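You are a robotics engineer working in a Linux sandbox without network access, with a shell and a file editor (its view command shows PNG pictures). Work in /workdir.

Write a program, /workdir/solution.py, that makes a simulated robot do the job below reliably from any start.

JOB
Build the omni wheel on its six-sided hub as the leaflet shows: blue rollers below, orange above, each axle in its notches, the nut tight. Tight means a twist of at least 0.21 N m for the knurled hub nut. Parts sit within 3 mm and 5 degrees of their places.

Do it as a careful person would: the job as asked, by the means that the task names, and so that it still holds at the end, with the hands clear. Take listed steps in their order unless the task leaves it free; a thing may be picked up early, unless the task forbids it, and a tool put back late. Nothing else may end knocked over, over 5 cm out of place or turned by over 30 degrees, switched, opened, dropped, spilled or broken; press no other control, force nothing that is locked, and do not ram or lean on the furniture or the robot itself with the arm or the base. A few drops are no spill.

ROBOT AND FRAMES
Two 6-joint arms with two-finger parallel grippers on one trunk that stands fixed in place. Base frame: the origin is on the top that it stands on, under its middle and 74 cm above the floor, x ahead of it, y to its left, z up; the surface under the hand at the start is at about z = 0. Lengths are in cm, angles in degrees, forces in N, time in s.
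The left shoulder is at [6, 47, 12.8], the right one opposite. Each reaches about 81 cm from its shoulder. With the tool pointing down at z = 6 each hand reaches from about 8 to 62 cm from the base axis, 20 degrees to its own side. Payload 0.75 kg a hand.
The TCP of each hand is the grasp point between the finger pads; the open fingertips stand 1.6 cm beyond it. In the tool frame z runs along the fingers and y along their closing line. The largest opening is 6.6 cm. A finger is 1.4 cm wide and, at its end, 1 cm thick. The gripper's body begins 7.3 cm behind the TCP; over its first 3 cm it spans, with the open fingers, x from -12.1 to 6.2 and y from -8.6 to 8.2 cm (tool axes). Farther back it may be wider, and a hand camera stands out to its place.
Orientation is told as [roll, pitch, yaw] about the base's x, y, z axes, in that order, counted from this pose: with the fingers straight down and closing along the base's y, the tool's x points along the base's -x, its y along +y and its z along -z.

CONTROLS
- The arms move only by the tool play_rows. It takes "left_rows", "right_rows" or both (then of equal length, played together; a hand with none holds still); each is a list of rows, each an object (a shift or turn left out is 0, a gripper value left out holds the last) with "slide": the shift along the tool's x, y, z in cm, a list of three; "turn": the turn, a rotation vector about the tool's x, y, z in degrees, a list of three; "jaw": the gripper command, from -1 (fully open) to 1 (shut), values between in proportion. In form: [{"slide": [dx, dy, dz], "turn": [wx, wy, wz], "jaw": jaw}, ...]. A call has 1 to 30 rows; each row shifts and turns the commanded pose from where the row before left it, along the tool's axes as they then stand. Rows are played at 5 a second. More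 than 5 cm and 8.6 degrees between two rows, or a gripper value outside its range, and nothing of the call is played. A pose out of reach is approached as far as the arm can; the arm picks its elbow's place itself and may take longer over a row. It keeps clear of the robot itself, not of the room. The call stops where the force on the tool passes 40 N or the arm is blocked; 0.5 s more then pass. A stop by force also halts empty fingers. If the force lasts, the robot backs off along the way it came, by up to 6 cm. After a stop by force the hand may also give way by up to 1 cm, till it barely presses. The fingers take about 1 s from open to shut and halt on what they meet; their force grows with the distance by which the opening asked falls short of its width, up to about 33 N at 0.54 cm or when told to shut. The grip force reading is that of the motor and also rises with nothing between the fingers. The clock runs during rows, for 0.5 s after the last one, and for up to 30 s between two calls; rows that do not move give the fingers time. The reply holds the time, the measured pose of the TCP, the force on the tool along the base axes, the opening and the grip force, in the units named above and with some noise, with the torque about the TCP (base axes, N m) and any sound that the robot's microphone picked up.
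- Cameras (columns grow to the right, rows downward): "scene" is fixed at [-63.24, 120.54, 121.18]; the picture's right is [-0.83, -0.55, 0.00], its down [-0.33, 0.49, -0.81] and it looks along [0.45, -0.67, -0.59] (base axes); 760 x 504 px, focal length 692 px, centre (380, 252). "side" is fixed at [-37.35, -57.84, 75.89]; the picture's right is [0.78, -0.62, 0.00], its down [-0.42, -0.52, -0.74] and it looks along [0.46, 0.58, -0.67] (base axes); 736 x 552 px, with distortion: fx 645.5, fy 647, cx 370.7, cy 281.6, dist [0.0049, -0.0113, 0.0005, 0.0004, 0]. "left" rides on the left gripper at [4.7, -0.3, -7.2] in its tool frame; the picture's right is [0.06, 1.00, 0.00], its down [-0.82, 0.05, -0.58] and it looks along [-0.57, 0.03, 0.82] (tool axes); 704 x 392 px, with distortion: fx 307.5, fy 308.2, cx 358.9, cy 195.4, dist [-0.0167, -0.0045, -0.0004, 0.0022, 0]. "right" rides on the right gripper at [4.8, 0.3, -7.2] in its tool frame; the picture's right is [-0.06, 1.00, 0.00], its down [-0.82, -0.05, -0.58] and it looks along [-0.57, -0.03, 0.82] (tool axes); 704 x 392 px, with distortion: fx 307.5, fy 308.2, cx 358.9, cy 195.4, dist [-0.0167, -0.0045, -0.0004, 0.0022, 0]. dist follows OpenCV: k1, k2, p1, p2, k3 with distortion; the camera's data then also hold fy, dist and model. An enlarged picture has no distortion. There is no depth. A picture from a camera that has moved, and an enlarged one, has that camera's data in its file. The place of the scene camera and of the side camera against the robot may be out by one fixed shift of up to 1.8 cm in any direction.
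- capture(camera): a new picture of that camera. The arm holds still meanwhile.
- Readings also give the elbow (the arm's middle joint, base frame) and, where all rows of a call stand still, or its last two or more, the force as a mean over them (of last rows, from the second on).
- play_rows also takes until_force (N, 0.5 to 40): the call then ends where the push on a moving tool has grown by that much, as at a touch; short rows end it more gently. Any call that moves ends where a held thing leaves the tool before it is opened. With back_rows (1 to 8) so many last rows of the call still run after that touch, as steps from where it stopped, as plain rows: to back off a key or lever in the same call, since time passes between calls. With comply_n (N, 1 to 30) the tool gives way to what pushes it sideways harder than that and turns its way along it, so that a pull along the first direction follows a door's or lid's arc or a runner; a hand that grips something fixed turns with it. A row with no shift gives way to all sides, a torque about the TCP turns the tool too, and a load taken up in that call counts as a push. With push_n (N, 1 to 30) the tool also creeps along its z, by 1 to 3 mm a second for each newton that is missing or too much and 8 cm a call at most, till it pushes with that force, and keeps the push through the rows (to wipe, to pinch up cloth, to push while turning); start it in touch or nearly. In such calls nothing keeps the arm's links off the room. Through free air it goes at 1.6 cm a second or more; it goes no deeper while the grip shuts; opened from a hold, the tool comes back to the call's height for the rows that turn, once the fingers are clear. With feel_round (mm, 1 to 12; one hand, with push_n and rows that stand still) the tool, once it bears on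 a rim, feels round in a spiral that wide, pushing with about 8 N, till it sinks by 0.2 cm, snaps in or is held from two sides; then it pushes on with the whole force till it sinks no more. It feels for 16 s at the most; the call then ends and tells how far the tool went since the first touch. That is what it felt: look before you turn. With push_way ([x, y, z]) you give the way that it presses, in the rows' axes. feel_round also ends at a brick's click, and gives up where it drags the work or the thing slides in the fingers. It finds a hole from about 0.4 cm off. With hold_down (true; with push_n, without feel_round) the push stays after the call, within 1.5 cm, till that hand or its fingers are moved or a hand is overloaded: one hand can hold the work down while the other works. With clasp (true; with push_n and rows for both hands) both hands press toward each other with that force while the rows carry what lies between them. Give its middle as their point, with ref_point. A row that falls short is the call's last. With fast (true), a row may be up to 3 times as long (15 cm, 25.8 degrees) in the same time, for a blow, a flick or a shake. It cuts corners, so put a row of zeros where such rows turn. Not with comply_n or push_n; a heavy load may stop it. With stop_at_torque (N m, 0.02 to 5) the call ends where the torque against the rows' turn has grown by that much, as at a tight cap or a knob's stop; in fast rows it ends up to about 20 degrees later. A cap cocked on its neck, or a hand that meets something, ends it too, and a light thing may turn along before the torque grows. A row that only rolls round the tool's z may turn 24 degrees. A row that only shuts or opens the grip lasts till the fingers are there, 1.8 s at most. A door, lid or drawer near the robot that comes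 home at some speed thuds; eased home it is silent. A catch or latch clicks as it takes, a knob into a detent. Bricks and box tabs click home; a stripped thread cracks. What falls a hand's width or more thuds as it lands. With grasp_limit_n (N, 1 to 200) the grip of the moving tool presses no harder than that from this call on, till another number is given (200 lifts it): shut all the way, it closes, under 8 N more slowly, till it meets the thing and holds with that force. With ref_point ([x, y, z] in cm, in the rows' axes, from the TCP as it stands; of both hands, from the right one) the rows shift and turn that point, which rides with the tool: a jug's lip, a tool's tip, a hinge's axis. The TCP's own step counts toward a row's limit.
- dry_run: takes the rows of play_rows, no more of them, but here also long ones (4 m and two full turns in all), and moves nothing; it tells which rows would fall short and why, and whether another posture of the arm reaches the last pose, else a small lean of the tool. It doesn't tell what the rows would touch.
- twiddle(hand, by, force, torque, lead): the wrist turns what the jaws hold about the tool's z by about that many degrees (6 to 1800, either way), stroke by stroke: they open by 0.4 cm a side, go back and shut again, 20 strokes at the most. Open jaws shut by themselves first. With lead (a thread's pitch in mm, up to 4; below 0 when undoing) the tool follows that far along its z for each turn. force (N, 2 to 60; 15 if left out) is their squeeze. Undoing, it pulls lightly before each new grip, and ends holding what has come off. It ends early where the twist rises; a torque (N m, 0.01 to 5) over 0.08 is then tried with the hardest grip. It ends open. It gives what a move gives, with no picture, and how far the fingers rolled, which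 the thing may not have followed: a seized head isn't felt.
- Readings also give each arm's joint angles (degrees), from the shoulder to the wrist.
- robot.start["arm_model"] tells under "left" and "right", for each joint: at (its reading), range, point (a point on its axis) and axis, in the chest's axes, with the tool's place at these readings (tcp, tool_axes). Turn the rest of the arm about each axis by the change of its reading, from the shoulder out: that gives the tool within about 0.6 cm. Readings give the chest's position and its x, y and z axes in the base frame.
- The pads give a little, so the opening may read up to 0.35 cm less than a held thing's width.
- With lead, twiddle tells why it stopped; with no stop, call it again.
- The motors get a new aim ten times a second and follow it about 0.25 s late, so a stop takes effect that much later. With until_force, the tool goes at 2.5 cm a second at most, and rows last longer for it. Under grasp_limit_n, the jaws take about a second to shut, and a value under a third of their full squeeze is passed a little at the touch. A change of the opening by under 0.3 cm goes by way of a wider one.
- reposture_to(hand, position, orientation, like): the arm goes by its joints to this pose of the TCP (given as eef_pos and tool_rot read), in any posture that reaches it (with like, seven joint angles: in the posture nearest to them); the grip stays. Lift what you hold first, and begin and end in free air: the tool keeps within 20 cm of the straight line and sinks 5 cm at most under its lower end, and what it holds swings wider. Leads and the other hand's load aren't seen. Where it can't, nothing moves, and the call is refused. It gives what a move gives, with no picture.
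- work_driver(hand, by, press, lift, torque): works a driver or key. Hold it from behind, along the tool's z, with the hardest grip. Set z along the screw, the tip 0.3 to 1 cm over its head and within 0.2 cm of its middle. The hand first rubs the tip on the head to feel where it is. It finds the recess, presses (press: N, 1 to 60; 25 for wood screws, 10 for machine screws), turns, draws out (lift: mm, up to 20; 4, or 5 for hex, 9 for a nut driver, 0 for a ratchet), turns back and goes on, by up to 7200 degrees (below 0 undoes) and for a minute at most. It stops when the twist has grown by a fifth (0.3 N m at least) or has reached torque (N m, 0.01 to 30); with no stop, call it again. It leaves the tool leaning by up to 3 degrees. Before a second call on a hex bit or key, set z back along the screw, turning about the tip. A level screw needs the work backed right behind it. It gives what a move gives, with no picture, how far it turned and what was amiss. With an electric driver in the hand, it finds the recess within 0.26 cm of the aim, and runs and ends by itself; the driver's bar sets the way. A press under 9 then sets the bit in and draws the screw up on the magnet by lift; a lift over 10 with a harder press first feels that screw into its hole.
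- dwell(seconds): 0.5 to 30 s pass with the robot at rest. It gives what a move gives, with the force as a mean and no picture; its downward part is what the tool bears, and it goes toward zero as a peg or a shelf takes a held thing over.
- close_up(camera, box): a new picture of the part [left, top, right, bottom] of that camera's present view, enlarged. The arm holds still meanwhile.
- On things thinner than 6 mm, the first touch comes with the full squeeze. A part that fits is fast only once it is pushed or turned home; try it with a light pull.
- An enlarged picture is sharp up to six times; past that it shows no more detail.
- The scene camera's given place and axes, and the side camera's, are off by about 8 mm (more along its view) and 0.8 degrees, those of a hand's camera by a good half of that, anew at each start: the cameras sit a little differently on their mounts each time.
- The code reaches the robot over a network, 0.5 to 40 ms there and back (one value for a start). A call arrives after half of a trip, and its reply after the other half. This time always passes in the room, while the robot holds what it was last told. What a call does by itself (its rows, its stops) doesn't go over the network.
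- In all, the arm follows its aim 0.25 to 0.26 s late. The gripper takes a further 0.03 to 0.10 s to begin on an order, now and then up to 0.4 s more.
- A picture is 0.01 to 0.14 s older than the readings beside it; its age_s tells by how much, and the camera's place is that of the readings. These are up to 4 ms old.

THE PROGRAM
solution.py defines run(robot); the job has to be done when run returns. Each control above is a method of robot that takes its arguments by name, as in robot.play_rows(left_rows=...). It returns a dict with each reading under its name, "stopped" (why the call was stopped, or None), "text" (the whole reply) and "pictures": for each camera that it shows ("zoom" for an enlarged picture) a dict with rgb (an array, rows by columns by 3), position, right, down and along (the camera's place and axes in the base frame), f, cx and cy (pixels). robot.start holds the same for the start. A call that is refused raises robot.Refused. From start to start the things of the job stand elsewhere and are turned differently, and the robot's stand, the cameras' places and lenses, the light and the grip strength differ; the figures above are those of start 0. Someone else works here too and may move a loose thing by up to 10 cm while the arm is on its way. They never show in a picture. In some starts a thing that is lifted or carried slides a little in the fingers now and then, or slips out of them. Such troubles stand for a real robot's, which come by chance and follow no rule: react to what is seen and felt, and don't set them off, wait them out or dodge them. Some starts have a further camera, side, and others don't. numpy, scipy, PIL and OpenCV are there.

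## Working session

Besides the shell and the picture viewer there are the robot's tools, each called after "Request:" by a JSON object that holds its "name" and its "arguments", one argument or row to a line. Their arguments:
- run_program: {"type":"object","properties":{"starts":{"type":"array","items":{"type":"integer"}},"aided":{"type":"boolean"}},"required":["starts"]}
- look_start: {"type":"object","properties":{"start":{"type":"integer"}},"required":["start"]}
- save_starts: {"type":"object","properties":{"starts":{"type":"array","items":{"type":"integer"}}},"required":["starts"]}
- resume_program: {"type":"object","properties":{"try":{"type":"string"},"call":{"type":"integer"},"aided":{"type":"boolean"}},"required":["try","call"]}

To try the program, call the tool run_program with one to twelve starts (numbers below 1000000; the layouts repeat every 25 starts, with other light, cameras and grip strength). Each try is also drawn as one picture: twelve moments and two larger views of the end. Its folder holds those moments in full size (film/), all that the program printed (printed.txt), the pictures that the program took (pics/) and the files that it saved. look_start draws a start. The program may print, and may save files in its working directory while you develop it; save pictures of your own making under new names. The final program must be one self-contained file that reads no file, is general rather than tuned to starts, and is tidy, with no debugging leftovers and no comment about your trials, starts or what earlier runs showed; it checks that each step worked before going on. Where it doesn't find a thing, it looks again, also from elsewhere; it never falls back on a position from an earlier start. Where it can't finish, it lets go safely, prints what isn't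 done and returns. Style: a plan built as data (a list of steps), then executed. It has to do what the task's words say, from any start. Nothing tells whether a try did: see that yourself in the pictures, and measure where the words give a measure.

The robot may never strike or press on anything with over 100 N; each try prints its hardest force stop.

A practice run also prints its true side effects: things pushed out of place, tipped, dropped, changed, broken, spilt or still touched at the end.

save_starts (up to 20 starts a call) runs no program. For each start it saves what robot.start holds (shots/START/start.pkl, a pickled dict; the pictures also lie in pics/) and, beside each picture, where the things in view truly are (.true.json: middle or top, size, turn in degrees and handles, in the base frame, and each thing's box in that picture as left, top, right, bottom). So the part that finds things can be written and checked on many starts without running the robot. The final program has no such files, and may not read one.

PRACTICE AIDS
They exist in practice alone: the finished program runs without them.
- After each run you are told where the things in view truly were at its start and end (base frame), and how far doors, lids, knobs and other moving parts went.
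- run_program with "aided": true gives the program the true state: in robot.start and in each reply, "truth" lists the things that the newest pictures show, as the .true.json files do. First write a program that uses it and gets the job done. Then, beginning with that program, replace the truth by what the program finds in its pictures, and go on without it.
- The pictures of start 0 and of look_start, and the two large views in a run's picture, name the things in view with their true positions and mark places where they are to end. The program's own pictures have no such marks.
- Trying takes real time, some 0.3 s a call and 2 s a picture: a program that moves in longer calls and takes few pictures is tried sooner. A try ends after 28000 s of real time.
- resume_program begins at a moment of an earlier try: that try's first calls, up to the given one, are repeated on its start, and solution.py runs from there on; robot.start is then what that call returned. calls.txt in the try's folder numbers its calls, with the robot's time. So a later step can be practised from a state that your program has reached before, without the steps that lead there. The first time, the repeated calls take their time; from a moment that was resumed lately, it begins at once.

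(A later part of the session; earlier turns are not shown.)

```bash
cd /workdir && cat src/c_fit.py src/d_arm.py
```

```text
# ---------------------------------------------------------------- pictures and edge fitting

def camera_pose(picture):
    axes = np.c_[picture['right'], picture['down'], picture['along']]
    return pose(picture['position'], Rotation.from_matrix(axes).as_matrix())


class View:
    """An undistorted picture with its lens."""

    def __init__(self, picture):
        self.rgb = picture['rgb']
        self.f = picture['f']
        self.centre = np.array([picture['cx'], picture['cy']]) - 0.5
        self.tone = cv2.GaussianBlur(self.rgb.astype(np.float32), (0, 0), 0.9)
        self.free = np.zeros(self.rgb.shape[:2], bool)
        self.free[4:-4, 4:-4] = True

    def tinted(self):
        """The same view with light and shade played down against colour."""
        other = copy.copy(self)
        other.tone = 1.5 * self.tone - 1.3 * self.tone.mean(2, keepdims=True)
        return other

    def without(self, bodies, margin=4):
        """The same view less what convex bodies (points in the camera's frame) cover."""
        covered = np.zeros(self.free.shape, np.uint8)
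        for points in bodies:
            outline = cv2.convexHull(np.clip(self.pixels(points), -20000, 20000).astype(np.int32))
            cv2.fillConvexPoly(covered, outline, 1)
        other = copy.copy(self)
        other.free = self.free & (cv2.dilate(covered, np.ones((2 * margin + 1,) * 2)) == 0)
        return other

    def pixels(self, points):
        return self.centre + self.f * points[..., :2] / np.maximum(points[..., 2:], 0.3)

    def rays(self, pixels):
        slopes = (np.asarray(pixels, float) - self.centre) / self.f
        return np.concatenate([slopes, np.ones_like(slopes[..., :1])], -1)

    def shows(self, pixels):
        height, width = self.free.shape
        u, v = np.clip(np.round(pixels), 0, [width - 1, height - 1]).astype(int).T
        return self.free[v, u]

    def sample(self, pixels, image=None):
        pixels = pixels.astype(np.float32)
        return cv2.remap(self.tone if image is None else image, pixels[..., 0], pixels[..., 1],
                         cv2.INTER_LINEAR, borderMode=cv2.BORDER_REPLICATE)


RAY_STEPS = np.cumsum(np.minimum(0.05 * 1.15 ** np.arange(40), 0.3))


def unhidden(points, at, others):
    """Which points of a frame at a pose in the camera are hidden by none of the (shape, pose) pairs."""
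    way, clear = unit(inverse(at)[:3, 3] - points), np.ones(len(points), bool)
    for steps in np.split(RAY_STEPS, [3, 12, 24]):
        for shape, shape_at in others:
            path = (points[clear, None] + steps[:, None] * way[clear, None]).reshape(-1, 3)
            clear[clear] = ~shape.holds(carry(inverse(shape_at) @ at, path)).reshape(-1, len(steps)).any(1)
    return clear


def visible_edges(view, shape, at, others=()):
    """The edge samples of a shape at a pose in the camera's frame that nothing hides."""
    eye = inverse(at)[:3, 3]
    rows = shape.edges(eye)
    end_on = np.abs(np.sum(unit(eye - rows[:, :3]) * rows[:, 3:6], 1)) > 0.97
    rows = rows[view.shows(view.pixels(carry(at, rows[:, :3]))) & ~end_on]
    return rows[unhidden(rows[:, :3] + 0.035 * rows[:, 6:], at, [(shape, at), *others])]


def edge_lines(view, rows, at):
    """Camera-frame points of edge samples, their pixels and the edges' normals in the picture."""
    points = carry(at, rows[:, :3])
    pixels = view.pixels(points)
    along = unit(view.pixels(points + 0.01 * rows[:, 3:6] @ at[:3, :3].T) - pixels)
    return points, pixels, np.c_[-along[:, 1], along[:, 0]]


def edge_candidates(view, pixels, normals, reach):
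    """Offsets and strengths of the four clearest edges across each sample."""
    offsets = np.arange(-np.ceil(reach) - 2, np.ceil(reach) + 3)
    across = pixels[:, None] + offsets[:, None] * normals[:, None]
    aside = 1.5 * np.c_[normals[:, 1], -normals[:, 0]][:, None]
    left, middle, right = (view.sample(across + k * aside) for k in (-1, 0, 1))
    profile = (left + middle + right) / 3
    slope = np.linalg.norm(profile[:, 2:] - profile[:, :-2], axis=2) / 2
    skew = np.linalg.norm(right - left, axis=2)[:, 2:-2] / 3
    before, peak, after = slope[:, :-2], slope[:, 1:-1], slope[:, 2:]
    found = (peak > before) & (peak >= after) & (skew < 0.5 * peak + 0.5)
    where = offsets[2:-2] + 0.5 * (before - after) / np.minimum(before - 2 * peak + after, -1e-6)
    faint = 1.6 + profile[:, 2:-2].mean(2) / 70
    strength = np.where(found, peak ** 2 / (peak ** 2 + faint ** 2), 0)
    best = np.argsort(-strength, 1)[:, :4]
    return np.take_along_axis(np.where(found, where, 0), best, 1), np.take_along_axis(strength, best, 1)


def pixel_rates(view, points, normals):
    """How far each edge moves along its normal in the picture for a shift of its point."""
    return view.f / points[:, 2:] * np.c_[normals, -np.sum(normals * points[:, :2], 1) / points[:, 2]]


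def edge_weights(offsets, strengths, width):
    likely = strengths * np.exp(-0.5 * (offsets / width) ** 2)
    total = likely.sum(1)
    return (likely * offsets).sum(1) / np.maximum(total, 1e-9), total / (total + 0.25)


class Fit:
    """A shape's pose in the camera's frame, how well the picture bears it out, and how surely."""

    def __init__(self, at, score, count, information):
        self.at, self.score, self.count, self.information = at, score, count, information


def fit_shape(view, shape, guess, prior, reach=0.3, others=(), anchor=None):
    """Pull a shape onto the edges of a picture, from up to reach (cm) off; prior holds it near anchor."""
    at, anchor = guess, guess if anchor is None else anchor
    scale = view.f / max(guess[2, 3], 3.0)
    width, information, weights = max(reach * scale / 2, 1.2), np.zeros((6, 6)), np.zeros(1)
    widths = np.r_[np.geomspace(width, 1.2, 2 + int(2 * np.log2(width / 1.2))), 1.2]
    for index, width in enumerate(widths):
        if index in (0, len(widths) // 2, len(widths) - 2):
            rows = visible_edges(view, shape, at, others)
        if len(rows) < 20:
            return Fit(guess, 0.0, 0, np.zeros((6, 6)))
        points, pixels, normals = edge_lines(view, rows, at)
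        offsets, strengths = edge_candidates(view, pixels, normals, 2.5 * width)
        rates = pixel_rates(view, points, normals)
        rates = np.hstack([rates, np.radians(np.cross(points - at[:3, 3], rates))])
        step, noise = np.zeros(6), len(rows) / 40 * max(width / 2, 0.6) ** 2
        for _ in range(4):
            misses, weights = edge_weights(offsets - (rates @ step)[:, None], strengths, width)
            information = (rates * weights[:, None]).T @ rates / noise
            pull = rates.T @ (weights * misses) / noise + prior @ (gap(anchor, at) - step)
            step += np.linalg.solve(information + prior, pull)
        at = nudged(at, step)
    return Fit(at, weights.mean() / 0.8, len(rows), information)


def spread_about(axes, shifts, turns):
    """Covariance of a pose with spreads (cm, degrees) along and about the given axes."""
    both = np.kron(np.eye(2), axes)
    return both @ np.diag(np.square(np.r_[shifts, turns], dtype=float)) @ both.T


def plan_view(view, camera, height, middle, half, per_cm):
    """The picture laid flat on a level plane: edge directions (doubled angle), and the plane's corner."""
    ticks = np.arange(-int(half * per_cm), int(half * per_cm) + 1) / per_cm
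    ground = np.stack(np.broadcast_arrays(middle[0] + ticks[None], middle[1] + ticks[:, None], height), -1)
    pixels = view.pixels(carry(inverse(camera), ground))
    distance = np.linalg.norm(camera[:3, 3] - [middle[0], middle[1], height])
    smooth = cv2.GaussianBlur(view.tone, (0, 0), max(0.3, 0.4 * view.f / distance / per_cm))
    image = view.sample(pixels, smooth)
    gx, gy = (cv2.Sobel(image, cv2.CV_32F, *order) / 8 for order in ((1, 0), (0, 1)))
    field = np.stack([(gx * gx - gy * gy).sum(2), (2 * gx * gy).sum(2)], -1)
    field /= np.linalg.norm(field, axis=2, keepdims=True) + 25
    field *= view.shows(pixels.reshape(-1, 2)).reshape(pixels.shape[:2])[..., None]
    return cv2.GaussianBlur(field, (0, 0), 0.8), ground[0, 0, :2]


def match_outline(view, camera, rows, height, middle, reach, yaws, per_cm=7.0):
    """Best places (score, x, y, yaw) for level edge samples within reach of a point."""
    radius = int(np.abs(rows[:, :2]).max() * 1.1 * per_cm) + 2
    field, corner = plan_view(view, camera, height, middle, reach + radius / per_cm, per_cm)
    scores = []
    for yaw in yaws:
        turned = moved_samples(flat(yaw=yaw), rows)
        u, v = (np.round(turned[:, :2] * per_cm).astype(int) + radius).T
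        doubled = 2 * np.arctan2(turned[:, 4], turned[:, 3]) + np.pi
        template = np.zeros((2 * radius + 1, 2 * radius + 1, 2), np.float32)
        np.add.at(template, (v, u), np.c_[np.cos(doubled), np.sin(doubled)] / len(rows))
        scores.append(cv2.matchTemplate(field, template, cv2.TM_CCORR))
    scores, found = np.array(scores), []
    for _ in range(3):
        k, v, u = np.unravel_index(scores.argmax(), scores.shape)
        found.append((scores[k, v, u], *(corner + (np.array([u, v]) + radius) / per_cm), yaws[k]))
        scores[:, max(0, v - 7):v + 8, max(0, u - 7):u + 8] = -1
    return found


# ---------------------------------------------------------------- arms

class Trouble(Exception):
    """Something did not go as planned; the step may be tried again."""


class Stopped(Trouble):
    """The robot ended a move early."""


class OutOfReach(Trouble):
    """A hand cannot get to where it is wanted."""


JOINTS = [0, 1, 3, 4, 5, 6]
FINGERS_DOWN = np.diag([-1.0, 1.0, -1.0])
FINGERTIPS = np.array([0.0, 0.0, 1.72])
FULL_OPENING = 6.6
BACK_OUT = pose((0, 0, -1.8))
# degrees that planned poses keep from each joint's lower and upper end; a stretched elbow steers badly
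JOINT_MARGINS = np.array([[4, -4], [4, -4], [24, -4], [4, -4], [4, -4], [4, -4]])
# N m per degree that a joint is held off its command
JOINT_STIFFNESS = np.radians([43, 265, 227, 10.4, 37, 10.4])


def pointing_down(x, y, z, yaw, pitch=0.0):
    return pose((x, y, z), turn([0, 0, yaw]) @ FINGERS_DOWN @ turn([0, pitch, 0]))


def jaw_for(opening):
    return float(np.clip(1 - 2 * opening / FULL_OPENING, -1, 1))


class Chain:
    """An arm's kinematics as the robot tells them."""

    def __init__(self, start, side):
        model = start['arm_model'][side]
        chest = pose(start['chest position'], np.array(start['chest axes']).T)
        self.rest = np.array(model['at'])[JOINTS]
        self.ranges = np.array(model['range'])[JOINTS]
        self.points = carry(chest, np.array(model['point'])[JOINTS])
        self.axes = unit(np.array(model['axis'])[JOINTS]) @ chest[:3, :3].T
        self.tool = chest @ pose(model['tcp'], Rotation.from_matrix(np.array(model['tool_axes']).T).as_matrix())

    def place(self, joints):
        """The tool's pose and its rates per degree of each joint."""
        at, points, axes = np.eye(4), [], []
        for point, axis, angle in zip(self.points, self.axes, joints - self.rest):
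            points.append(carry(at, point))
            axes.append(at[:3, :3] @ axis)
            spin = turn(axis * angle)
            at = at @ pose(point - spin @ point, spin)
        at = at @ self.tool
        return at, np.hstack([np.radians(np.cross(axes, at[:3, 3] - points)), axes]).T

    def solve(self, target, near):
        joints = np.array(near, float)
        at, rates = self.place(joints)
        joints[5] += wrap(yaw_of(target) - yaw_of(at)) * np.sign(rates[5, 5])
        for _ in range(40):
            at, rates = self.place(joints)
            miss = gap(target, at)
            if np.abs(miss).max() < 1e-4:
                joints[5] = wrap(joints[5])
                return joints
            step = np.linalg.lstsq(rates, miss, rcond=None)[0]
            joints += step * min(1, 12 / np.abs(step).max())
        raise OutOfReach('a pose is out of reach')


class Lag:
    """Learns how far each soft joint comes to rest behind its command, from its load and last direction."""

    def __init__(self):
        self.gains = np.array([[0, 1, 0.2, 0], [0, 1, 0.3, 0.38], [0, 1, 0.2, 0.2],
                               [0, 1, 0.08, 0], [0, 1, 0.08, 0], [0, 1, 0.2, 0]])
        self.spreads = np.tile(np.diag(np.square([0.15, 0.25, 0.1, 0.1])), (6, 1, 1))

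    @staticmethod
    def causes(levers, directions):
        return np.c_[np.ones(6), levers, directions, directions * np.abs(levers)]

    def expect(self, levers, directions):
        return np.sum(self.gains * self.causes(levers, directions), 1)

    def learn(self, levers, directions, lags):
        for k in np.flatnonzero(np.abs(directions) == 1):
            causes = self.causes(levers, directions)[k]
            self.spreads[k] += np.diag(np.square([0.03, 0.02, 0.01, 0.01]))
            shared = self.spreads[k] @ causes
            gain = shared / (causes @ shared + 0.13 ** 2)
            self.gains[k] += gain * np.clip(lags[k] - self.gains[k] @ causes, -0.6, 0.6)
            self.spreads[k] -= np.outer(gain, shared)


class Hand:
    """One arm. Its poses are those of the point between the fingertips, corrected for the arm's errors."""
    # joint offsets, sag of shoulder and elbow, fingertips and camera on the tool
    ERROR_SPREADS = np.r_[2.5, 1, 1.2, 3.5, 2.5, 3, 1, 1, 0.15, 0.1, 0.15, 0.5, 0.4, 0.5, 0.5, 0.5, 0.5]

    def __init__(self, robot, side, slot):
        self.robot, self.side, self.slot = robot, side, slot
        self.sign = 1 if side == 'left' else -1
        self.chain, self.lag = Chain(robot.start, side), Lag()
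        self.errors = np.zeros(len(self.ERROR_SPREADS))
        self.read(robot.start)
        self.command, self.aligned, self.joints_at_look = self.reading, False, self.joints
        self.calibrated, self.load, self.width = False, None, 0.0
        self.mount = inverse(self.reading) @ camera_pose(robot.start['pictures'][side])

    def read(self, reply):
        angles = Rotation.from_euler('xyz', reply[self.side + '_tool_rot'], degrees=True)
        self.reading = pose(reply[self.side + '_eef_pos'], angles.as_matrix() @ FINGERS_DOWN)
        self.joints = self.chain.solve(self.reading, np.array(reply[self.side + '_joint angles'])[JOINTS])
        self.opening, self.just_read = reply[self.side + '_gripper_width'], True
        return reply

    def bend(self, joints, errors):
        """What the joints' true angles have beyond their readings."""
        levers = self.chain.place(joints)[1][2]
        return errors[:6] + np.r_[0, errors[6:8] * (levers[1:3] + 0.6), 0, 0, 0]

    def true_pose(self, joints, errors):
        return self.chain.place(joints + self.bend(joints, errors))[0] @ pose(FINGERTIPS + errors[8:11])

    def true_mount(self, errors):
        return pose(-FINGERTIPS - errors[8:11]) @ nudged(self.mount, errors[11:])

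    def error_covariance(self):
        """How the errors may be at first: they turn the hand by degrees, yet shift it by millimetres only."""
        joints = self.chain.solve(pointing_down(17, 10 * self.sign, 6, -90 * self.sign), self.joints)
        places = [self.true_pose(joints, 1e-3 * step)[:3, 3] for step in np.eye(len(self.errors))]
        rates = (np.array(places) - self.true_pose(joints, self.errors)[:3, 3]) / 1e-3
        return np.linalg.inv(np.diag(self.ERROR_SPREADS ** -2) + rates @ rates.T / 0.5 ** 2)

    @property
    def at(self):
        return self.true_pose(self.joints, self.errors)

    @property
    def camera(self):
        return self.at @ self.true_mount(self.errors)

    @property
    def roll_axis(self):
        """Where the wrist's roll axis passes the fingertips, in their frame."""
        return -(FINGERTIPS + self.errors[8:11]) * [1, 1, 0]

    @property
    def has_lost_load(self):
        return self.opening < 0.6 * self.width

    def joints_for(self, target, near):
        bent = self.chain.solve(target @ pose(-FINGERTIPS - self.errors[8:11]), near)
        return bent - self.bend(bent - self.errors[:6], self.errors)

    def leg(self, start, end, turning, pace, angle_pace):
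        """Commands along a straight line, with the yaw going round the way that the wrist can."""
        yaw = turning + wrap(yaw_of(end) - yaw_of(start) - turning)
        lean = turn_of(turn([0, 0, -yaw]) @ end[:3, :3] @ start[:3, :3].T)
        shift = end[:3, 3] - start[:3, 3]
        count = int(max(np.linalg.norm(shift) / pace, (abs(yaw) + np.linalg.norm(lean)) / angle_pace)) + 1
        return [pose(start[:3, 3] + s * shift, turn([0, 0, s * yaw]) @ turn(s * lean) @ start[:3, :3])
                for s in np.arange(1, count + 1) / count]

    def route(self, targets, paces, angle_pace=8.0, pause=False, bent=False):
        """Commands through the targets (with bent: the true poses), and the joints' directions on the last leg."""
        commands, joints = [self.command], self.joints
        for target, pace in zip(targets, paces):
            before, joints = joints, self.joints_for(target, joints)
            if np.any(joints < self.chain.ranges[:, 0]) or np.any(joints > self.chain.ranges[:, 1]):
                raise OutOfReach('a joint would be at its end')
            rates = self.chain.place(joints)[1]
            directions = np.clip((joints - before) / 0.1, -1, 1)
            lags = self.lag.expect(rates[2], directions)
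            if len(commands) == 1:
                present = self.chain.solve(self.command, before) - before
                short = np.abs(joints - before) < 0.8
                further = np.where(directions * (lags - present) > 0, np.abs(directions), 0)
                lags = np.where(short, present + further * (lags - present), lags)
            end = self.chain.place(joints + (self.bend(joints, self.errors) if bent else lags))[0]
            commands += self.leg(commands[-1], end, rates[5] @ (joints - before), pace, angle_pace)
            commands += commands[-1:] if pause else []
        return commands[1:], directions

    def rows(self, commands):
        """Rows that follow the commands, and the command that they leave."""
        rows, at = [], self.command
        for command in commands:
            step = inverse(at) @ command
            slide, spin = np.round(step[:3, 3], 2), np.round(turn_of(step[:3, :3]), 1)
            rows.append({'slide': slide.tolist(), 'turn': spin.tolist()})
            at = at @ pose(slide, turn(spin))
        return rows, at

    def is_easy(self, target):
        try:
            joints = self.joints_for(target, self.joints)
        except OutOfReach:
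            return False
        low, high = (self.chain.ranges + JOINT_MARGINS).T
        return np.all((low < joints) & (joints < high))

    def can_reach(self, targets):
        """Whether the arm gets through the targets, and stays clear of the robot also as it is truly bent."""
        if not all(self.is_easy(target) for target in targets[::-1]):
            return False
        for bent, fault in ((False, 'fall short'), (True, 'would meet')):
            rows = self.rows(self.route(targets, [40.0] * len(targets), 50.0, bent=bent)[0])[0]
            if len(rows) > 30 or fault in self.robot.dry_run(**{self.side + '_rows': rows})['text']:
                return False
        return True

    def leeway(self, target, room=0.9):
        """Poses round a target that must be in reach as well, one of them nearer to the robot's pole or shoulder."""
        nearer = min(((body - target[:3, 3]) * [1, 1, 0] for body in (0, self.chain.points[0])), key=np.linalg.norm)
        shifts = [room * unit(nearer), (0.4, 0, 0), (0, 0.4, 0), (-0.4, 0, 0), (0, -0.4, 0)]
        return [raised(pose(shift) @ target, -0.2) for shift in shifts] + [target @ BACK_OUT]

    def above(self, at, height):
        """An easy pose at a height over another: turned as that is, or else upright and drawn in or out."""
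        upright = pointing_down(*at[:2, 3], height, yaw_of(at) - 180)
        inward = 3 * unit((self.chain.points[0] - at[:3, 3]) * [1, 1, 0])
        poses = [raised(at, height - at[2, 3]), upright, pose(inward) @ upright, pose(-inward) @ upright]
        return next(filter(self.is_easy, poses), upright)

    def play(self, rows, **options):
        for first in range(0, len(rows), 30):
            reply = self.read(self.robot.play_rows(**{self.side + '_rows': rows[first:first + 30]}, **options))
            if reply['stopped'] or 'hand out of reach' in reply['text']:
                self.command, self.aligned = self.reading, False
                raise Stopped(reply['stopped']) if reply['stopped'] else OutOfReach('the arm fell short of a pose')
        return reply

    def move(self, *targets, pace=4.0, last_pace=0.8, opening=None, free=True):
        """Go through the targets, pausing at each."""
        commands, directions = self.route(targets, [pace] * (len(targets) - 1) + [last_pace], pause=True)
        rows, self.command = self.rows(commands)
        if opening is not None:
            rows[0]['jaw'] = jaw_for(opening)
        self.play(rows)
        if free or np.linalg.norm((self.at - targets[-1])[:3, 3]) < 0.3:
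            lags = self.chain.solve(self.command, self.joints) - self.joints
            self.lag.learn(self.chain.place(self.joints)[1][2], directions, lags)

    def land(self, target, rise, sideways, height, tries=4):
        """Come down to a pose, again from above while the hand stops too far off it."""
        for attempt in range(tries):
            if attempt:
                self.move(raised(target, rise))
            self.move(target, free=False)
            miss = gap(self.at, target)
            if np.hypot(*miss[:2]) < sideways * (1 + 0.2 * attempt) and abs(miss[2]) < height:
                return True
        return False

    def sink(self, depth, pace=0.4):
        """Go on straight down, which leaves every joint dragging as it did."""
        rows, self.command = self.rows(self.leg(self.command, raised(self.command, -depth), 0, pace, 8))
        self.play(rows + [{}])

    def roll(self, angle, pace=20.0, **options):
        """Turn the wrist alone, clockwise as seen from behind the hand."""
        count = int(np.ceil(abs(angle) / pace))
        rows, self.command = self.rows([self.command @ flat(yaw=angle * (k + 1) / count) for k in range(count)])
        self.play(rows, **options)

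    def holding_command(self, joints, force):
        """The command under which the arm stays at these joint angles and bears straight down with a force."""
        levers = self.chain.place(joints)[1][2]
        torques = -force * np.degrees(self.chain.place(joints + self.bend(joints, self.errors))[1][2]) / 100
        return self.chain.place(joints + self.lag.expect(levers, np.zeros(6)) + torques / JOINT_STIFFNESS)[0]

    def press(self, force):
        """Bear down where the hand is, keeping it upright so that both fingers share the force."""
        bias = np.zeros(6)
        for share in (0.5, 1, 1, 1, 1, 1) if force > 10 else (1,):
            upright = pointing_down(*self.at[:3, 3], yaw_of(self.at) - 180)
            command = self.holding_command(self.joints_for(nudged(upright, bias), self.joints), share * force)
            rows, self.command = self.rows(self.leg(self.command, command, 0, 0.6, 8))
            self.play(rows + [{}])
            lean = gap(upright, self.at) * [0, 0, 0, 1, 1, 0]
            if share == 1 and np.linalg.norm(lean) < 0.35:
                break
            bias += lean

    def open_to(self, opening):
        self.play([{'jaw': jaw_for(opening)}, {}])

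    def align_command(self):
        """Go by the joints to where the hand is, so that the commanded pose is known exactly."""
        self.command = self.holding_command(self.joints, 0)
        angles = Rotation.from_matrix(self.command[:3, :3] @ FINGERS_DOWN).as_euler('xyz', degrees=True)
        self.read(self.robot.reposture_to(hand=self.side, position=self.command[:3, 3].tolist(),
                                          orientation=angles.tolist()))
        self.aligned = True
```

```bash
cd /workdir && cat src/e_world.py src/f_sight.py
```

```text
# ---------------------------------------------------------------- what is where

TRAY_FLOOR = 0.44
SHAPES = build_shapes()


class Kind:
    """A sort of part. Its frame lies in its underside, or in a roller's middle with x along the axle."""

    def __init__(self, name, shape, colour, radius, top, period, rest):
        self.name, self.shape, self.colour = name, SHAPES[shape], colour
        self.radius, self.top, self.period, self.rest = radius, top, period, rest
        self.small, self.rolls = radius < 2, shape == 'roller'
        if not self.rolls:
            rows = self.shape.edges(50 * UP)
            self.outline = rows[(np.abs(rows[:, 2] - top) < 0.05) & (np.hypot(*rows[:, :2].T) > 1.2)]

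    def nearest_like(self, at, other):
        """Of the poses in which the part looks the same, the one nearest to another."""
        if self.rolls:
            axle = at[:3, 0] * np.sign(at[:3, 0] @ other[:3, 0])
            across = unit(np.cross(other[:3, 2], axle))
            return pose(at[:3, 3], np.c_[axle, across, np.cross(axle, across)])
        yaw = yaw_of(inverse(at) @ other)
        return at @ flat(yaw=yaw - wrap(yaw, self.period))


HUB = Kind('hub', 'hub', 'grey', 2.9, FLANGE_TOP, 60, 0.0)
LOWER = Kind('lower carrier', 'lower carrier', 'black', 5.0, CARRIER, 60, TRAY_FLOOR)
MIDDLE = Kind('middle carrier', 'middle carrier', 'white', 5.0, CARRIER + COVER, 60, TRAY_FLOOR)
STAR = Kind('star cover', 'star cover', 'green', 5.0, COVER, 60, TRAY_FLOOR)
BLUE = Kind('blue roller', 'roller', 'blue', 1.85, ROLLER_RADIUS, 180, TRAY_FLOOR + ROLLER_RADIUS)
ORANGE = Kind('orange roller', 'roller', 'orange', 1.85, ROLLER_RADIUS, 180, TRAY_FLOOR + ROLLER_RADIUS)
NUT = Kind('hub nut', 'nut', 'red', 1.62, NUT_HEIGHT, 20, TRAY_FLOOR)
ROLLERS_OF = {LOWER: BLUE, MIDDLE: ORANGE}
POCKET_YAW = {LOWER: 0, MIDDLE: 30, STAR: 30}
# the rollers' poses in the wheel's frame, with y toward the hub
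SEATS = {kind: [flat(yaw=POCKET_YAW[carrier] + 60 * k) @ flat(ORBIT, 0, top - NOTCH_DEPTH + AXLE_RADIUS, 90)
                for k in range(6)]
         for kind, carrier, top in ((BLUE, LOWER, FLANGE_TOP + LOWER.top),
                                    (ORANGE, MIDDLE, FLANGE_TOP + LOWER.top + MIDDLE.top))}


class Thing:
    """A part at its pose in the base frame or, while a hand holds it, in that hand's frame."""

    def __init__(self, kind, at, slot):
        self.kind, self.shape, self.at, self.slot = kind, kind.shape, at, slot
        self.holder, self.level = None, 0.0

    @property
    def place(self):
        return self.at if self.holder is None else self.holder.at @ self.at

    def bounds(self, margin=0.0):
        """Base-frame points round the thing."""
        kind, angle = self.kind, np.radians(np.arange(0, 360, 30))
        ring = (kind.radius + margin) * np.c_[np.cos(angle), np.sin(angle), 0 * angle]
        upper = 0.3 * ring + STUD_TOP * UP if kind is HUB else ring + kind.top * UP
        return carry(self.place, np.vstack([ring, upper]))


class Wheel(Thing):
    """The hub with what has been put on it. It has the kind and the yaw of its uppermost plate."""

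    def __init__(self, slot):
        super().__init__(HUB, pose(), slot)
        self.plates, self.rollers = [], {BLUE: set(), ORANGE: set()}
        self.twist, self.stands_well = 0.0, False
        self.rebuild()

    def rebuild(self):
        stack = [HUB] + self.plates
        self.kind, self.height = stack[-1], sum(kind.top for kind in stack)
        self.level = self.height - self.kind.top
        self.bare = self.shape = HUB.shape
        if self.plates:
            self.bare = Group([(SHAPES['stud'], pose()), (self.kind.shape, flat(z=self.level))])
            kind = ROLLERS_OF.get(self.kind, ORANGE)
            rollers = [(Screen(kind.shape), SEATS[kind][k]) for k in self.rollers[kind]]
            self.shape = Group([(self.bare, pose()), *rollers])

    def bounds(self, margin=0.0):
        return super().bounds(margin) + self.level * UP


def has_colour(tone, colour, usual):
    """Which pixels have a colour; usual is the brightness of the surroundings."""
    r, g, b = np.moveaxis(tone, -1, 0)
    blueness, redness = (b - r) / (b + r + 30), (r - g) / (r + g + 30)
    plain = (np.abs(blueness) < 0.25) & (np.abs(redness) < 0.15)
    return {'blue': blueness > 0.33,
            'orange': (blueness < -0.45) & (redness > 0.12) & (g - b > 0.2 * (r - b)),
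            'red': (redness > 0.33) & (g - b < 0.2 * (r - b)),
            'green': (redness < -0.2) & (g > b),
            'black': plain & (g < 0.55 * usual),
            'white': plain & (g > 0.8 * usual),
            'grey': plain}[colour]


class Belief:
    """A Kalman filter over both arms' errors and the poses of the wheel and of the part in work."""
    WHEEL, PART, SIZE = slice(34, 40), slice(40, 46), 46

    def __init__(self, robot):
        self.hands = [Hand(robot, 'left', slice(0, 17)), Hand(robot, 'right', slice(17, 34))]
        self.things = {}
        self.covariance = block_diag(*(hand.error_covariance() for hand in self.hands), np.eye(12))

    def adopt(self, thing, shifts, turns):
        """Start afresh with a thing, within spreads along and about its own axes."""
        self.things[thing.slot.start] = thing
        self.covariance[thing.slot] = self.covariance[:, thing.slot] = 0
        self.loosen(thing, shifts, turns)

    def loosen(self, thing, shifts, turns):
        self.covariance[thing.slot, thing.slot] += spread_about(thing.at[:3, :3], shifts, turns)

    def allow_for_travel(self, hand):
        travel = np.abs(hand.joints - hand.joints_at_look)
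        joints = np.arange(6) + hand.slot.start
        self.covariance[joints, joints] += np.array([1, 1, 1, 2, 2, 4]) * 2e-4 * np.minimum(travel, 50)
        hand.joints_at_look = hand.joints

    def seen(self, hand, thing, change):
        errors = hand.errors + change[hand.slot]
        at = thing.at if thing.slot is None else nudged(thing.at, change[thing.slot])
        if thing.holder is None:
            at = inverse(hand.true_pose(hand.joints, errors)) @ at
        return inverse(hand.true_mount(errors)) @ at

    def expect(self, hand, thing):
        """A thing's pose in the hand's camera, its rates to the state, and its covariance."""
        at, rates = self.seen(hand, thing, np.zeros(self.SIZE)), np.zeros((6, self.SIZE))
        for k in np.r_[hand.slot, thing.slot or hand.slot.start]:
            rates[:, k] = gap(self.seen(hand, thing, 1e-3 * np.eye(self.SIZE)[k]), at) / 1e-3
        noise = (0.025, 0.12) if thing.holder is None else (0.01, 0.1)
        return at, rates, rates @ self.covariance @ rates.T + np.diag(np.repeat(np.square(noise), 3))

    def correct(self, expected, fit):
        at, rates, spread = expected
        gain = self.covariance @ rates.T @ np.linalg.inv(spread)
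        change = gain @ gap(fit.at, at)
        self.covariance -= gain @ (spread - np.linalg.inv(np.linalg.inv(spread) + fit.information)) @ gain.T
        self.covariance = (self.covariance + self.covariance.T) / 2
        for hand in self.hands:
            hand.errors += change[hand.slot]
        for thing in self.things.values():
            thing.at = nudged(thing.at, change[thing.slot])


# ---------------------------------------------------------------- looking

REACHABLE = np.array([[-9.0, 36.0], [-46.0, 46.0]])
EASEL_LEAN = 0.4
SURE, ENOUGH = 0.74, 0.5
GRIPPER_CORNERS = np.array([[x, side * y, z] for side in (-1, 1) for x, y, z in [
    (-2.6, 8.7, -9.0), (2.6, 8.7, -9.0), (-12.2, 3.0, -9.0), (6.3, 1.3, -8.4), (0, 4.3, 0)]])


class Sight(Belief):
    """Finds the parts with the hands' cameras and keeps the filter up to date."""

    def __init__(self, robot):
        super().__init__(robot)
        self.robot, self.wheel, self.easel = robot, None, None

    def picture(self, hand, points=None, fingers=False):
        """A new picture, enlarged to just hold some base-frame points."""
        lens = self.robot.start['pictures'][hand.side]
        size = np.array(lens['rgb'].shape[1::-1])
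        low, high = np.zeros(2), size
        if points is not None:
            seen = carry(inverse(hand.camera), points)
            pixels = lens['f'] * seen[:, :2] / np.maximum(seen[:, 2:], 2) + [lens['cx'], lens['cy']]
            low = np.clip(pixels.min(0), 0, size * 0.75)
            high = np.clip(pixels.max(0), low + size * 0.25, size)
        box = np.r_[low, high].astype(int).tolist()
        if not hand.just_read:
            hand.read(self.robot.dwell(seconds=0.5))
        view, hand.just_read = View(self.robot.close_up(camera=hand.side, box=box)['pictures']['zoom']), False
        self.allow_for_travel(hand)
        bodies = [carry(inverse(hand.true_mount(hand.errors)), body) for body in finger_bodies(hand.opening)]
        return view if fingers else view.without(bodies)

    def measure_fingers(self, hand):
        """Learn how the camera sits against the fingers."""
        fingers = Thing(HUB, pose(), None)
        fingers.holder = hand
        view = self.picture(hand, carry(hand.at, [[1.6, -5.3, 0], [1.6, 5.3, 0], [-2, 0, -2]]), fingers=True)
        at, _, spread = expected = self.expect(hand, fingers)
        for steps in sorted(itertools.product(range(-2, 3), repeat=3), key=np.linalg.norm):
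            guess = nudged(at, np.r_[np.multiply(steps, [0.5, 0.5, 1.0]), 0, 0, 0])
            fit = fit_shape(view, finger_edges(hand.opening), guess, np.linalg.inv(spread), 0.3, anchor=at)
            if fit.score > 0.93:
                self.correct(expected, fit)
                return True
        return False

    def colour_share(self, view, thing, at, others):
        """How much of a thing's upper face has its colour, where it would lie at a pose in the camera's frame."""
        kind, angle = thing.kind, np.radians(np.arange(0, 360, 60))
        if kind.rolls:
            points = np.array([[x, y, 0.55] for x in (-0.6, 0, 0.6) for y in (-0.35, 0.35)])
        else:
            angle += np.radians(POCKET_YAW.get(kind, 0) + 30)
            height = kind.top + thing.level
            points = np.vstack([np.c_[r * np.cos(angle), r * np.sin(angle), 0 * angle + height]
                                for r in kind.radius * np.array([0.5, 0.65, 0.8, 0.92])])
        pixels = view.pixels(carry(at, points))
        pixels = pixels[view.shows(pixels) & unhidden(points, at, others)]
        if len(pixels) < 3 or (others and thing is self.wheel):
            return 1.0
        usual = np.median(view.tone[..., 1][view.free])
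        return has_colour(view.sample(pixels[None]), kind.colour, usual).mean()

    def fit(self, view, thing, guess, spread, reach, anchor=None, others=()):
        """Fit a thing's shape; the score drops where the colour is wrong, but for the nut, whose top may glare."""
        fit = fit_shape(view.tinted() if thing.kind.small else view, thing.shape, guess, np.linalg.inv(spread),
                        reach, others, anchor)
        if fit.count and thing.kind is not NUT:
            fit.score *= min(1.0, 0.4 + 1.5 * self.colour_share(view, thing, fit.at, others))
        return fit

    def blobs(self, hand, view, kind):
        """Places of small parts, by their colour."""
        mask = (has_colour(view.tone, kind.colour, 0) & view.free).astype(np.uint8)
        mask = cv2.morphologyEx(mask, cv2.MORPH_CLOSE, np.ones((3, 3)))
        for outline in cv2.findContours(mask, cv2.RETR_EXTERNAL, cv2.CHAIN_APPROX_SIMPLE)[0]:
            cv2.drawContours(mask, [outline], 0, 1, -1)
        depth, camera, found = cv2.distanceTransform(mask, cv2.DIST_L2, 5), hand.camera, []
        grid = np.dstack(np.indices(mask.shape)[::-1])
        while depth.max() > 4 and len(found) < 20:
            peak, size = np.array(np.unravel_index(depth.argmax(), depth.shape)[::-1]), depth.max()
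            near = np.linalg.norm(grid - peak, axis=2) < 1.8 * size
            ray = camera[:3, :3] @ view.rays(grid[near & (mask > 0)].mean(0))
            depth[near] = 0
            middle = 0 if kind.rolls else kind.top / 2
            for rest in [kind.rest] + ([self.wheel.height + 0.1] if self.wheel else []):
                distance = (rest + middle - camera[2, 3]) / min(ray[2], -0.2)
                place = camera[:3, 3] + distance * ray - middle * UP
                on_wheel = self.wheel and np.hypot(*(place - self.wheel.at[:3, 3])[:2]) < 5.5
                fitting = 0.5 < size * distance / view.f / (ROLLER_RADIUS if kind.rolls else kind.radius) < 1.5
                if fitting and (rest == kind.rest or on_wheel):
                    found.append(pose(place, turn([0, 0, -90 * hand.sign])))
        return found

    def leads(self, hand, view, thing, middle, reach):
        """Poses within reach of a point at which a picture suggests that a thing lies."""
        kind, found = thing.kind, []
        if not kind.small or (kind is NUT and reach < 5):
            rest = 0.0 if isinstance(thing, Wheel) else kind.rest
            matches = match_outline(view, hand.camera, kind.outline, rest + kind.top + thing.level, middle, reach,
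                                    [0] if kind in (HUB, NUT) else np.arange(0, 60, 3))
            found += [flat(x, y, rest, yaw) for score, x, y, yaw in matches if score > 0.6 * matches[0][0]]
        if kind.small:
            found += [at for at in self.blobs(hand, view, kind) if not self.is_fitted(hand, kind, at)]
        return [at for at in found if np.hypot(*(at[:2, 3] - middle[:2])) < 1.5 * reach
                and np.all((at[:2, 3] > REACHABLE[:, 0]) & (at[:2, 3] < REACHABLE[:, 1]))
                and self.easel_room(at[None, :3, 3] * [1, 1, 0]) > 0.5]

    def is_fitted(self, hand, kind, at):
        """Whether the line of sight to a place passes through such a part that is on the wheel already."""
        eye = hand.camera[:3, 3]
        fitted = self.wheel.rollers.get(kind, ()) if self.wheel else ()
        places = [carry(self.wheel.at, SEATS[kind][k][:3, 3]) for k in fitted]
        return any(np.linalg.norm(np.cross(place - eye, unit(at[:3, 3] - eye))) < 1.7 for place in places)

    def recognise(self, hand, view, thing, leads, others=()):
        """The best fit that grows from any of the leads, in the camera's frame."""
        kind, best = thing.kind, Fit(pose(), 0.0, 0, None)
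        yaws = {180: [0, 18, -18, 36, -36, 54, -54, 72, -72, 90], 20: [0, 7, -7]}.get(kind.period, [0])
        for lead in leads:
            for yaw in ([0, 20, -20] if kind is HUB else yaws):
                guess = inverse(hand.camera) @ lead @ flat(yaw=yaw)
                spread = spread_about(guess[:3, :3], [1, 1, 1], [3, 3, 10])
                best = max(best, self.fit(view, thing, guess, spread, 0.4, None, others), key=lambda f: f.score)
                if best.score > SURE and kind is not HUB:
                    return best
        return best

    def track(self, hand, view, thing, others=(), search=0.0):
        """Update the filter from a picture of a thing; with search (cm) it may have moved that far."""
        at, _, spread = expected = self.expect(hand, thing)
        deviations = np.sqrt(np.diag(spread))
        reach = 2.5 * (deviations[:3].max() + np.radians(deviations[3:].max()) * thing.kind.radius)
        fit = self.fit(view, thing, at, spread, np.clip(reach, 0.12, 0.45), at, others)
        if search and (fit.score < SURE or reach > 0.45):
            leads = self.leads(hand, view, thing, thing.place[:3, 3], search)
            found = self.recognise(hand, view, thing, leads, others)
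            if found.score > max(fit.score + 0.03, ENOUGH):
                guess = thing.kind.nearest_like(found.at, at)
                miss = gap(guess, at)
                if miss @ np.linalg.solve(spread + np.diag(np.repeat([0.05, 1.0], 3) ** 2), miss) > 30:
                    thing.at = nudged(thing.at, np.kron(np.eye(2), hand.camera[:3, :3]) @ miss * [1, 1, 0, 0, 0, 1])
                    self.loosen(thing, [1, 1, 0.2], [0.3, 0.3, 8])
                    at, _, spread = expected = self.expect(hand, thing)
                fit = self.fit(view, thing, guess, spread, 0.15, at, others)
        if fit.score < ENOUGH:
            return None
        self.correct(expected, fit)
        return fit

    def against_post(self, view, kind, at, level):
        """How far a plate at a pose in the camera's frame lies above its level, and is turned on the post."""
        guess = at @ flat(z=-level)
        prior = np.linalg.inv(spread_about(guess[:3, :3], [0.03, 0.03, 0.4], [0.4, 0.4, 5]))
        fit = max((fit_shape(view, SHAPES['post'], guess @ flat(z=-drop), prior, 0.15, [(kind.shape, at)], guess)
                   for drop in (0, 0.25, 0.5)), key=lambda f: f.score)
        off = inverse(fit.at) @ guess
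        return off[2, 3] if fit.score > 0.35 else np.inf, yaw_of(off)

    def roller_is_home(self, view, kind, seat, wheel_at):
        """Whether a picture shows both ends of a roller's axle down in the notches of a seat."""
        guess = wheel_at @ seat
        spread = spread_about(guess[:3, :3], [0.12, 0.12, 0.15], [1, 3, 3])
        fit = self.fit(view, Thing(kind, pose(), None), guess, spread, 0.25, others=[(self.wheel.bare, wheel_at)])
        ends = carry(inverse(guess) @ fit.at, [[-1.55, 0, 0], [1.55, 0, 0]])
        return fit.score > 0.6 and np.all(np.abs(ends[:, 1:]) < [0.2, 0.25])

    def in_camera(self, hand, thing):
        return thing.shape, inverse(hand.camera) @ thing.place

    def measure_easel(self, hand, view):
        """Find the leaflet's lower edge: the line ahead at which the table's wood ends."""
        across, ahead = np.meshgrid(np.arange(-11, 11, 0.25), np.arange(18, 44, 0.2))
        warmth = (view.tone[..., 0] - view.tone[..., 2]) / (view.tone[..., 0] + view.tone[..., 2] + 30)
        best = 0.03
        for yaw in range(-25, 26, 2):
            points = np.dstack([ahead - across * np.tan(np.radians(yaw)), across, 0 * ahead])
            pixels = view.pixels(carry(inverse(hand.camera), points))
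            shown = view.shows(pixels.reshape(-1, 2)).reshape(ahead.shape)
            values = view.sample(pixels, warmth)
            drops = (np.clip(values[:-3] - values[3:], -0.15, 0.15) * (shown[:-3] & shown[3:])).mean(1)
            if drops.max() > best:
                best, self.easel = drops.max(), flat(ahead[drops.argmax() + 1, 0], 0, 0, yaw)
        return self.easel is not None

    def easel_room(self, points):
        """How far the nearest of some points stays in front of the leaflet."""
        if self.easel is None:
            return 99.0
        x, y, z = carry(inverse(self.easel), points).T
        return np.min(np.where(np.abs(y) < 33, EASEL_LEAN * z - x, 99.0))
```

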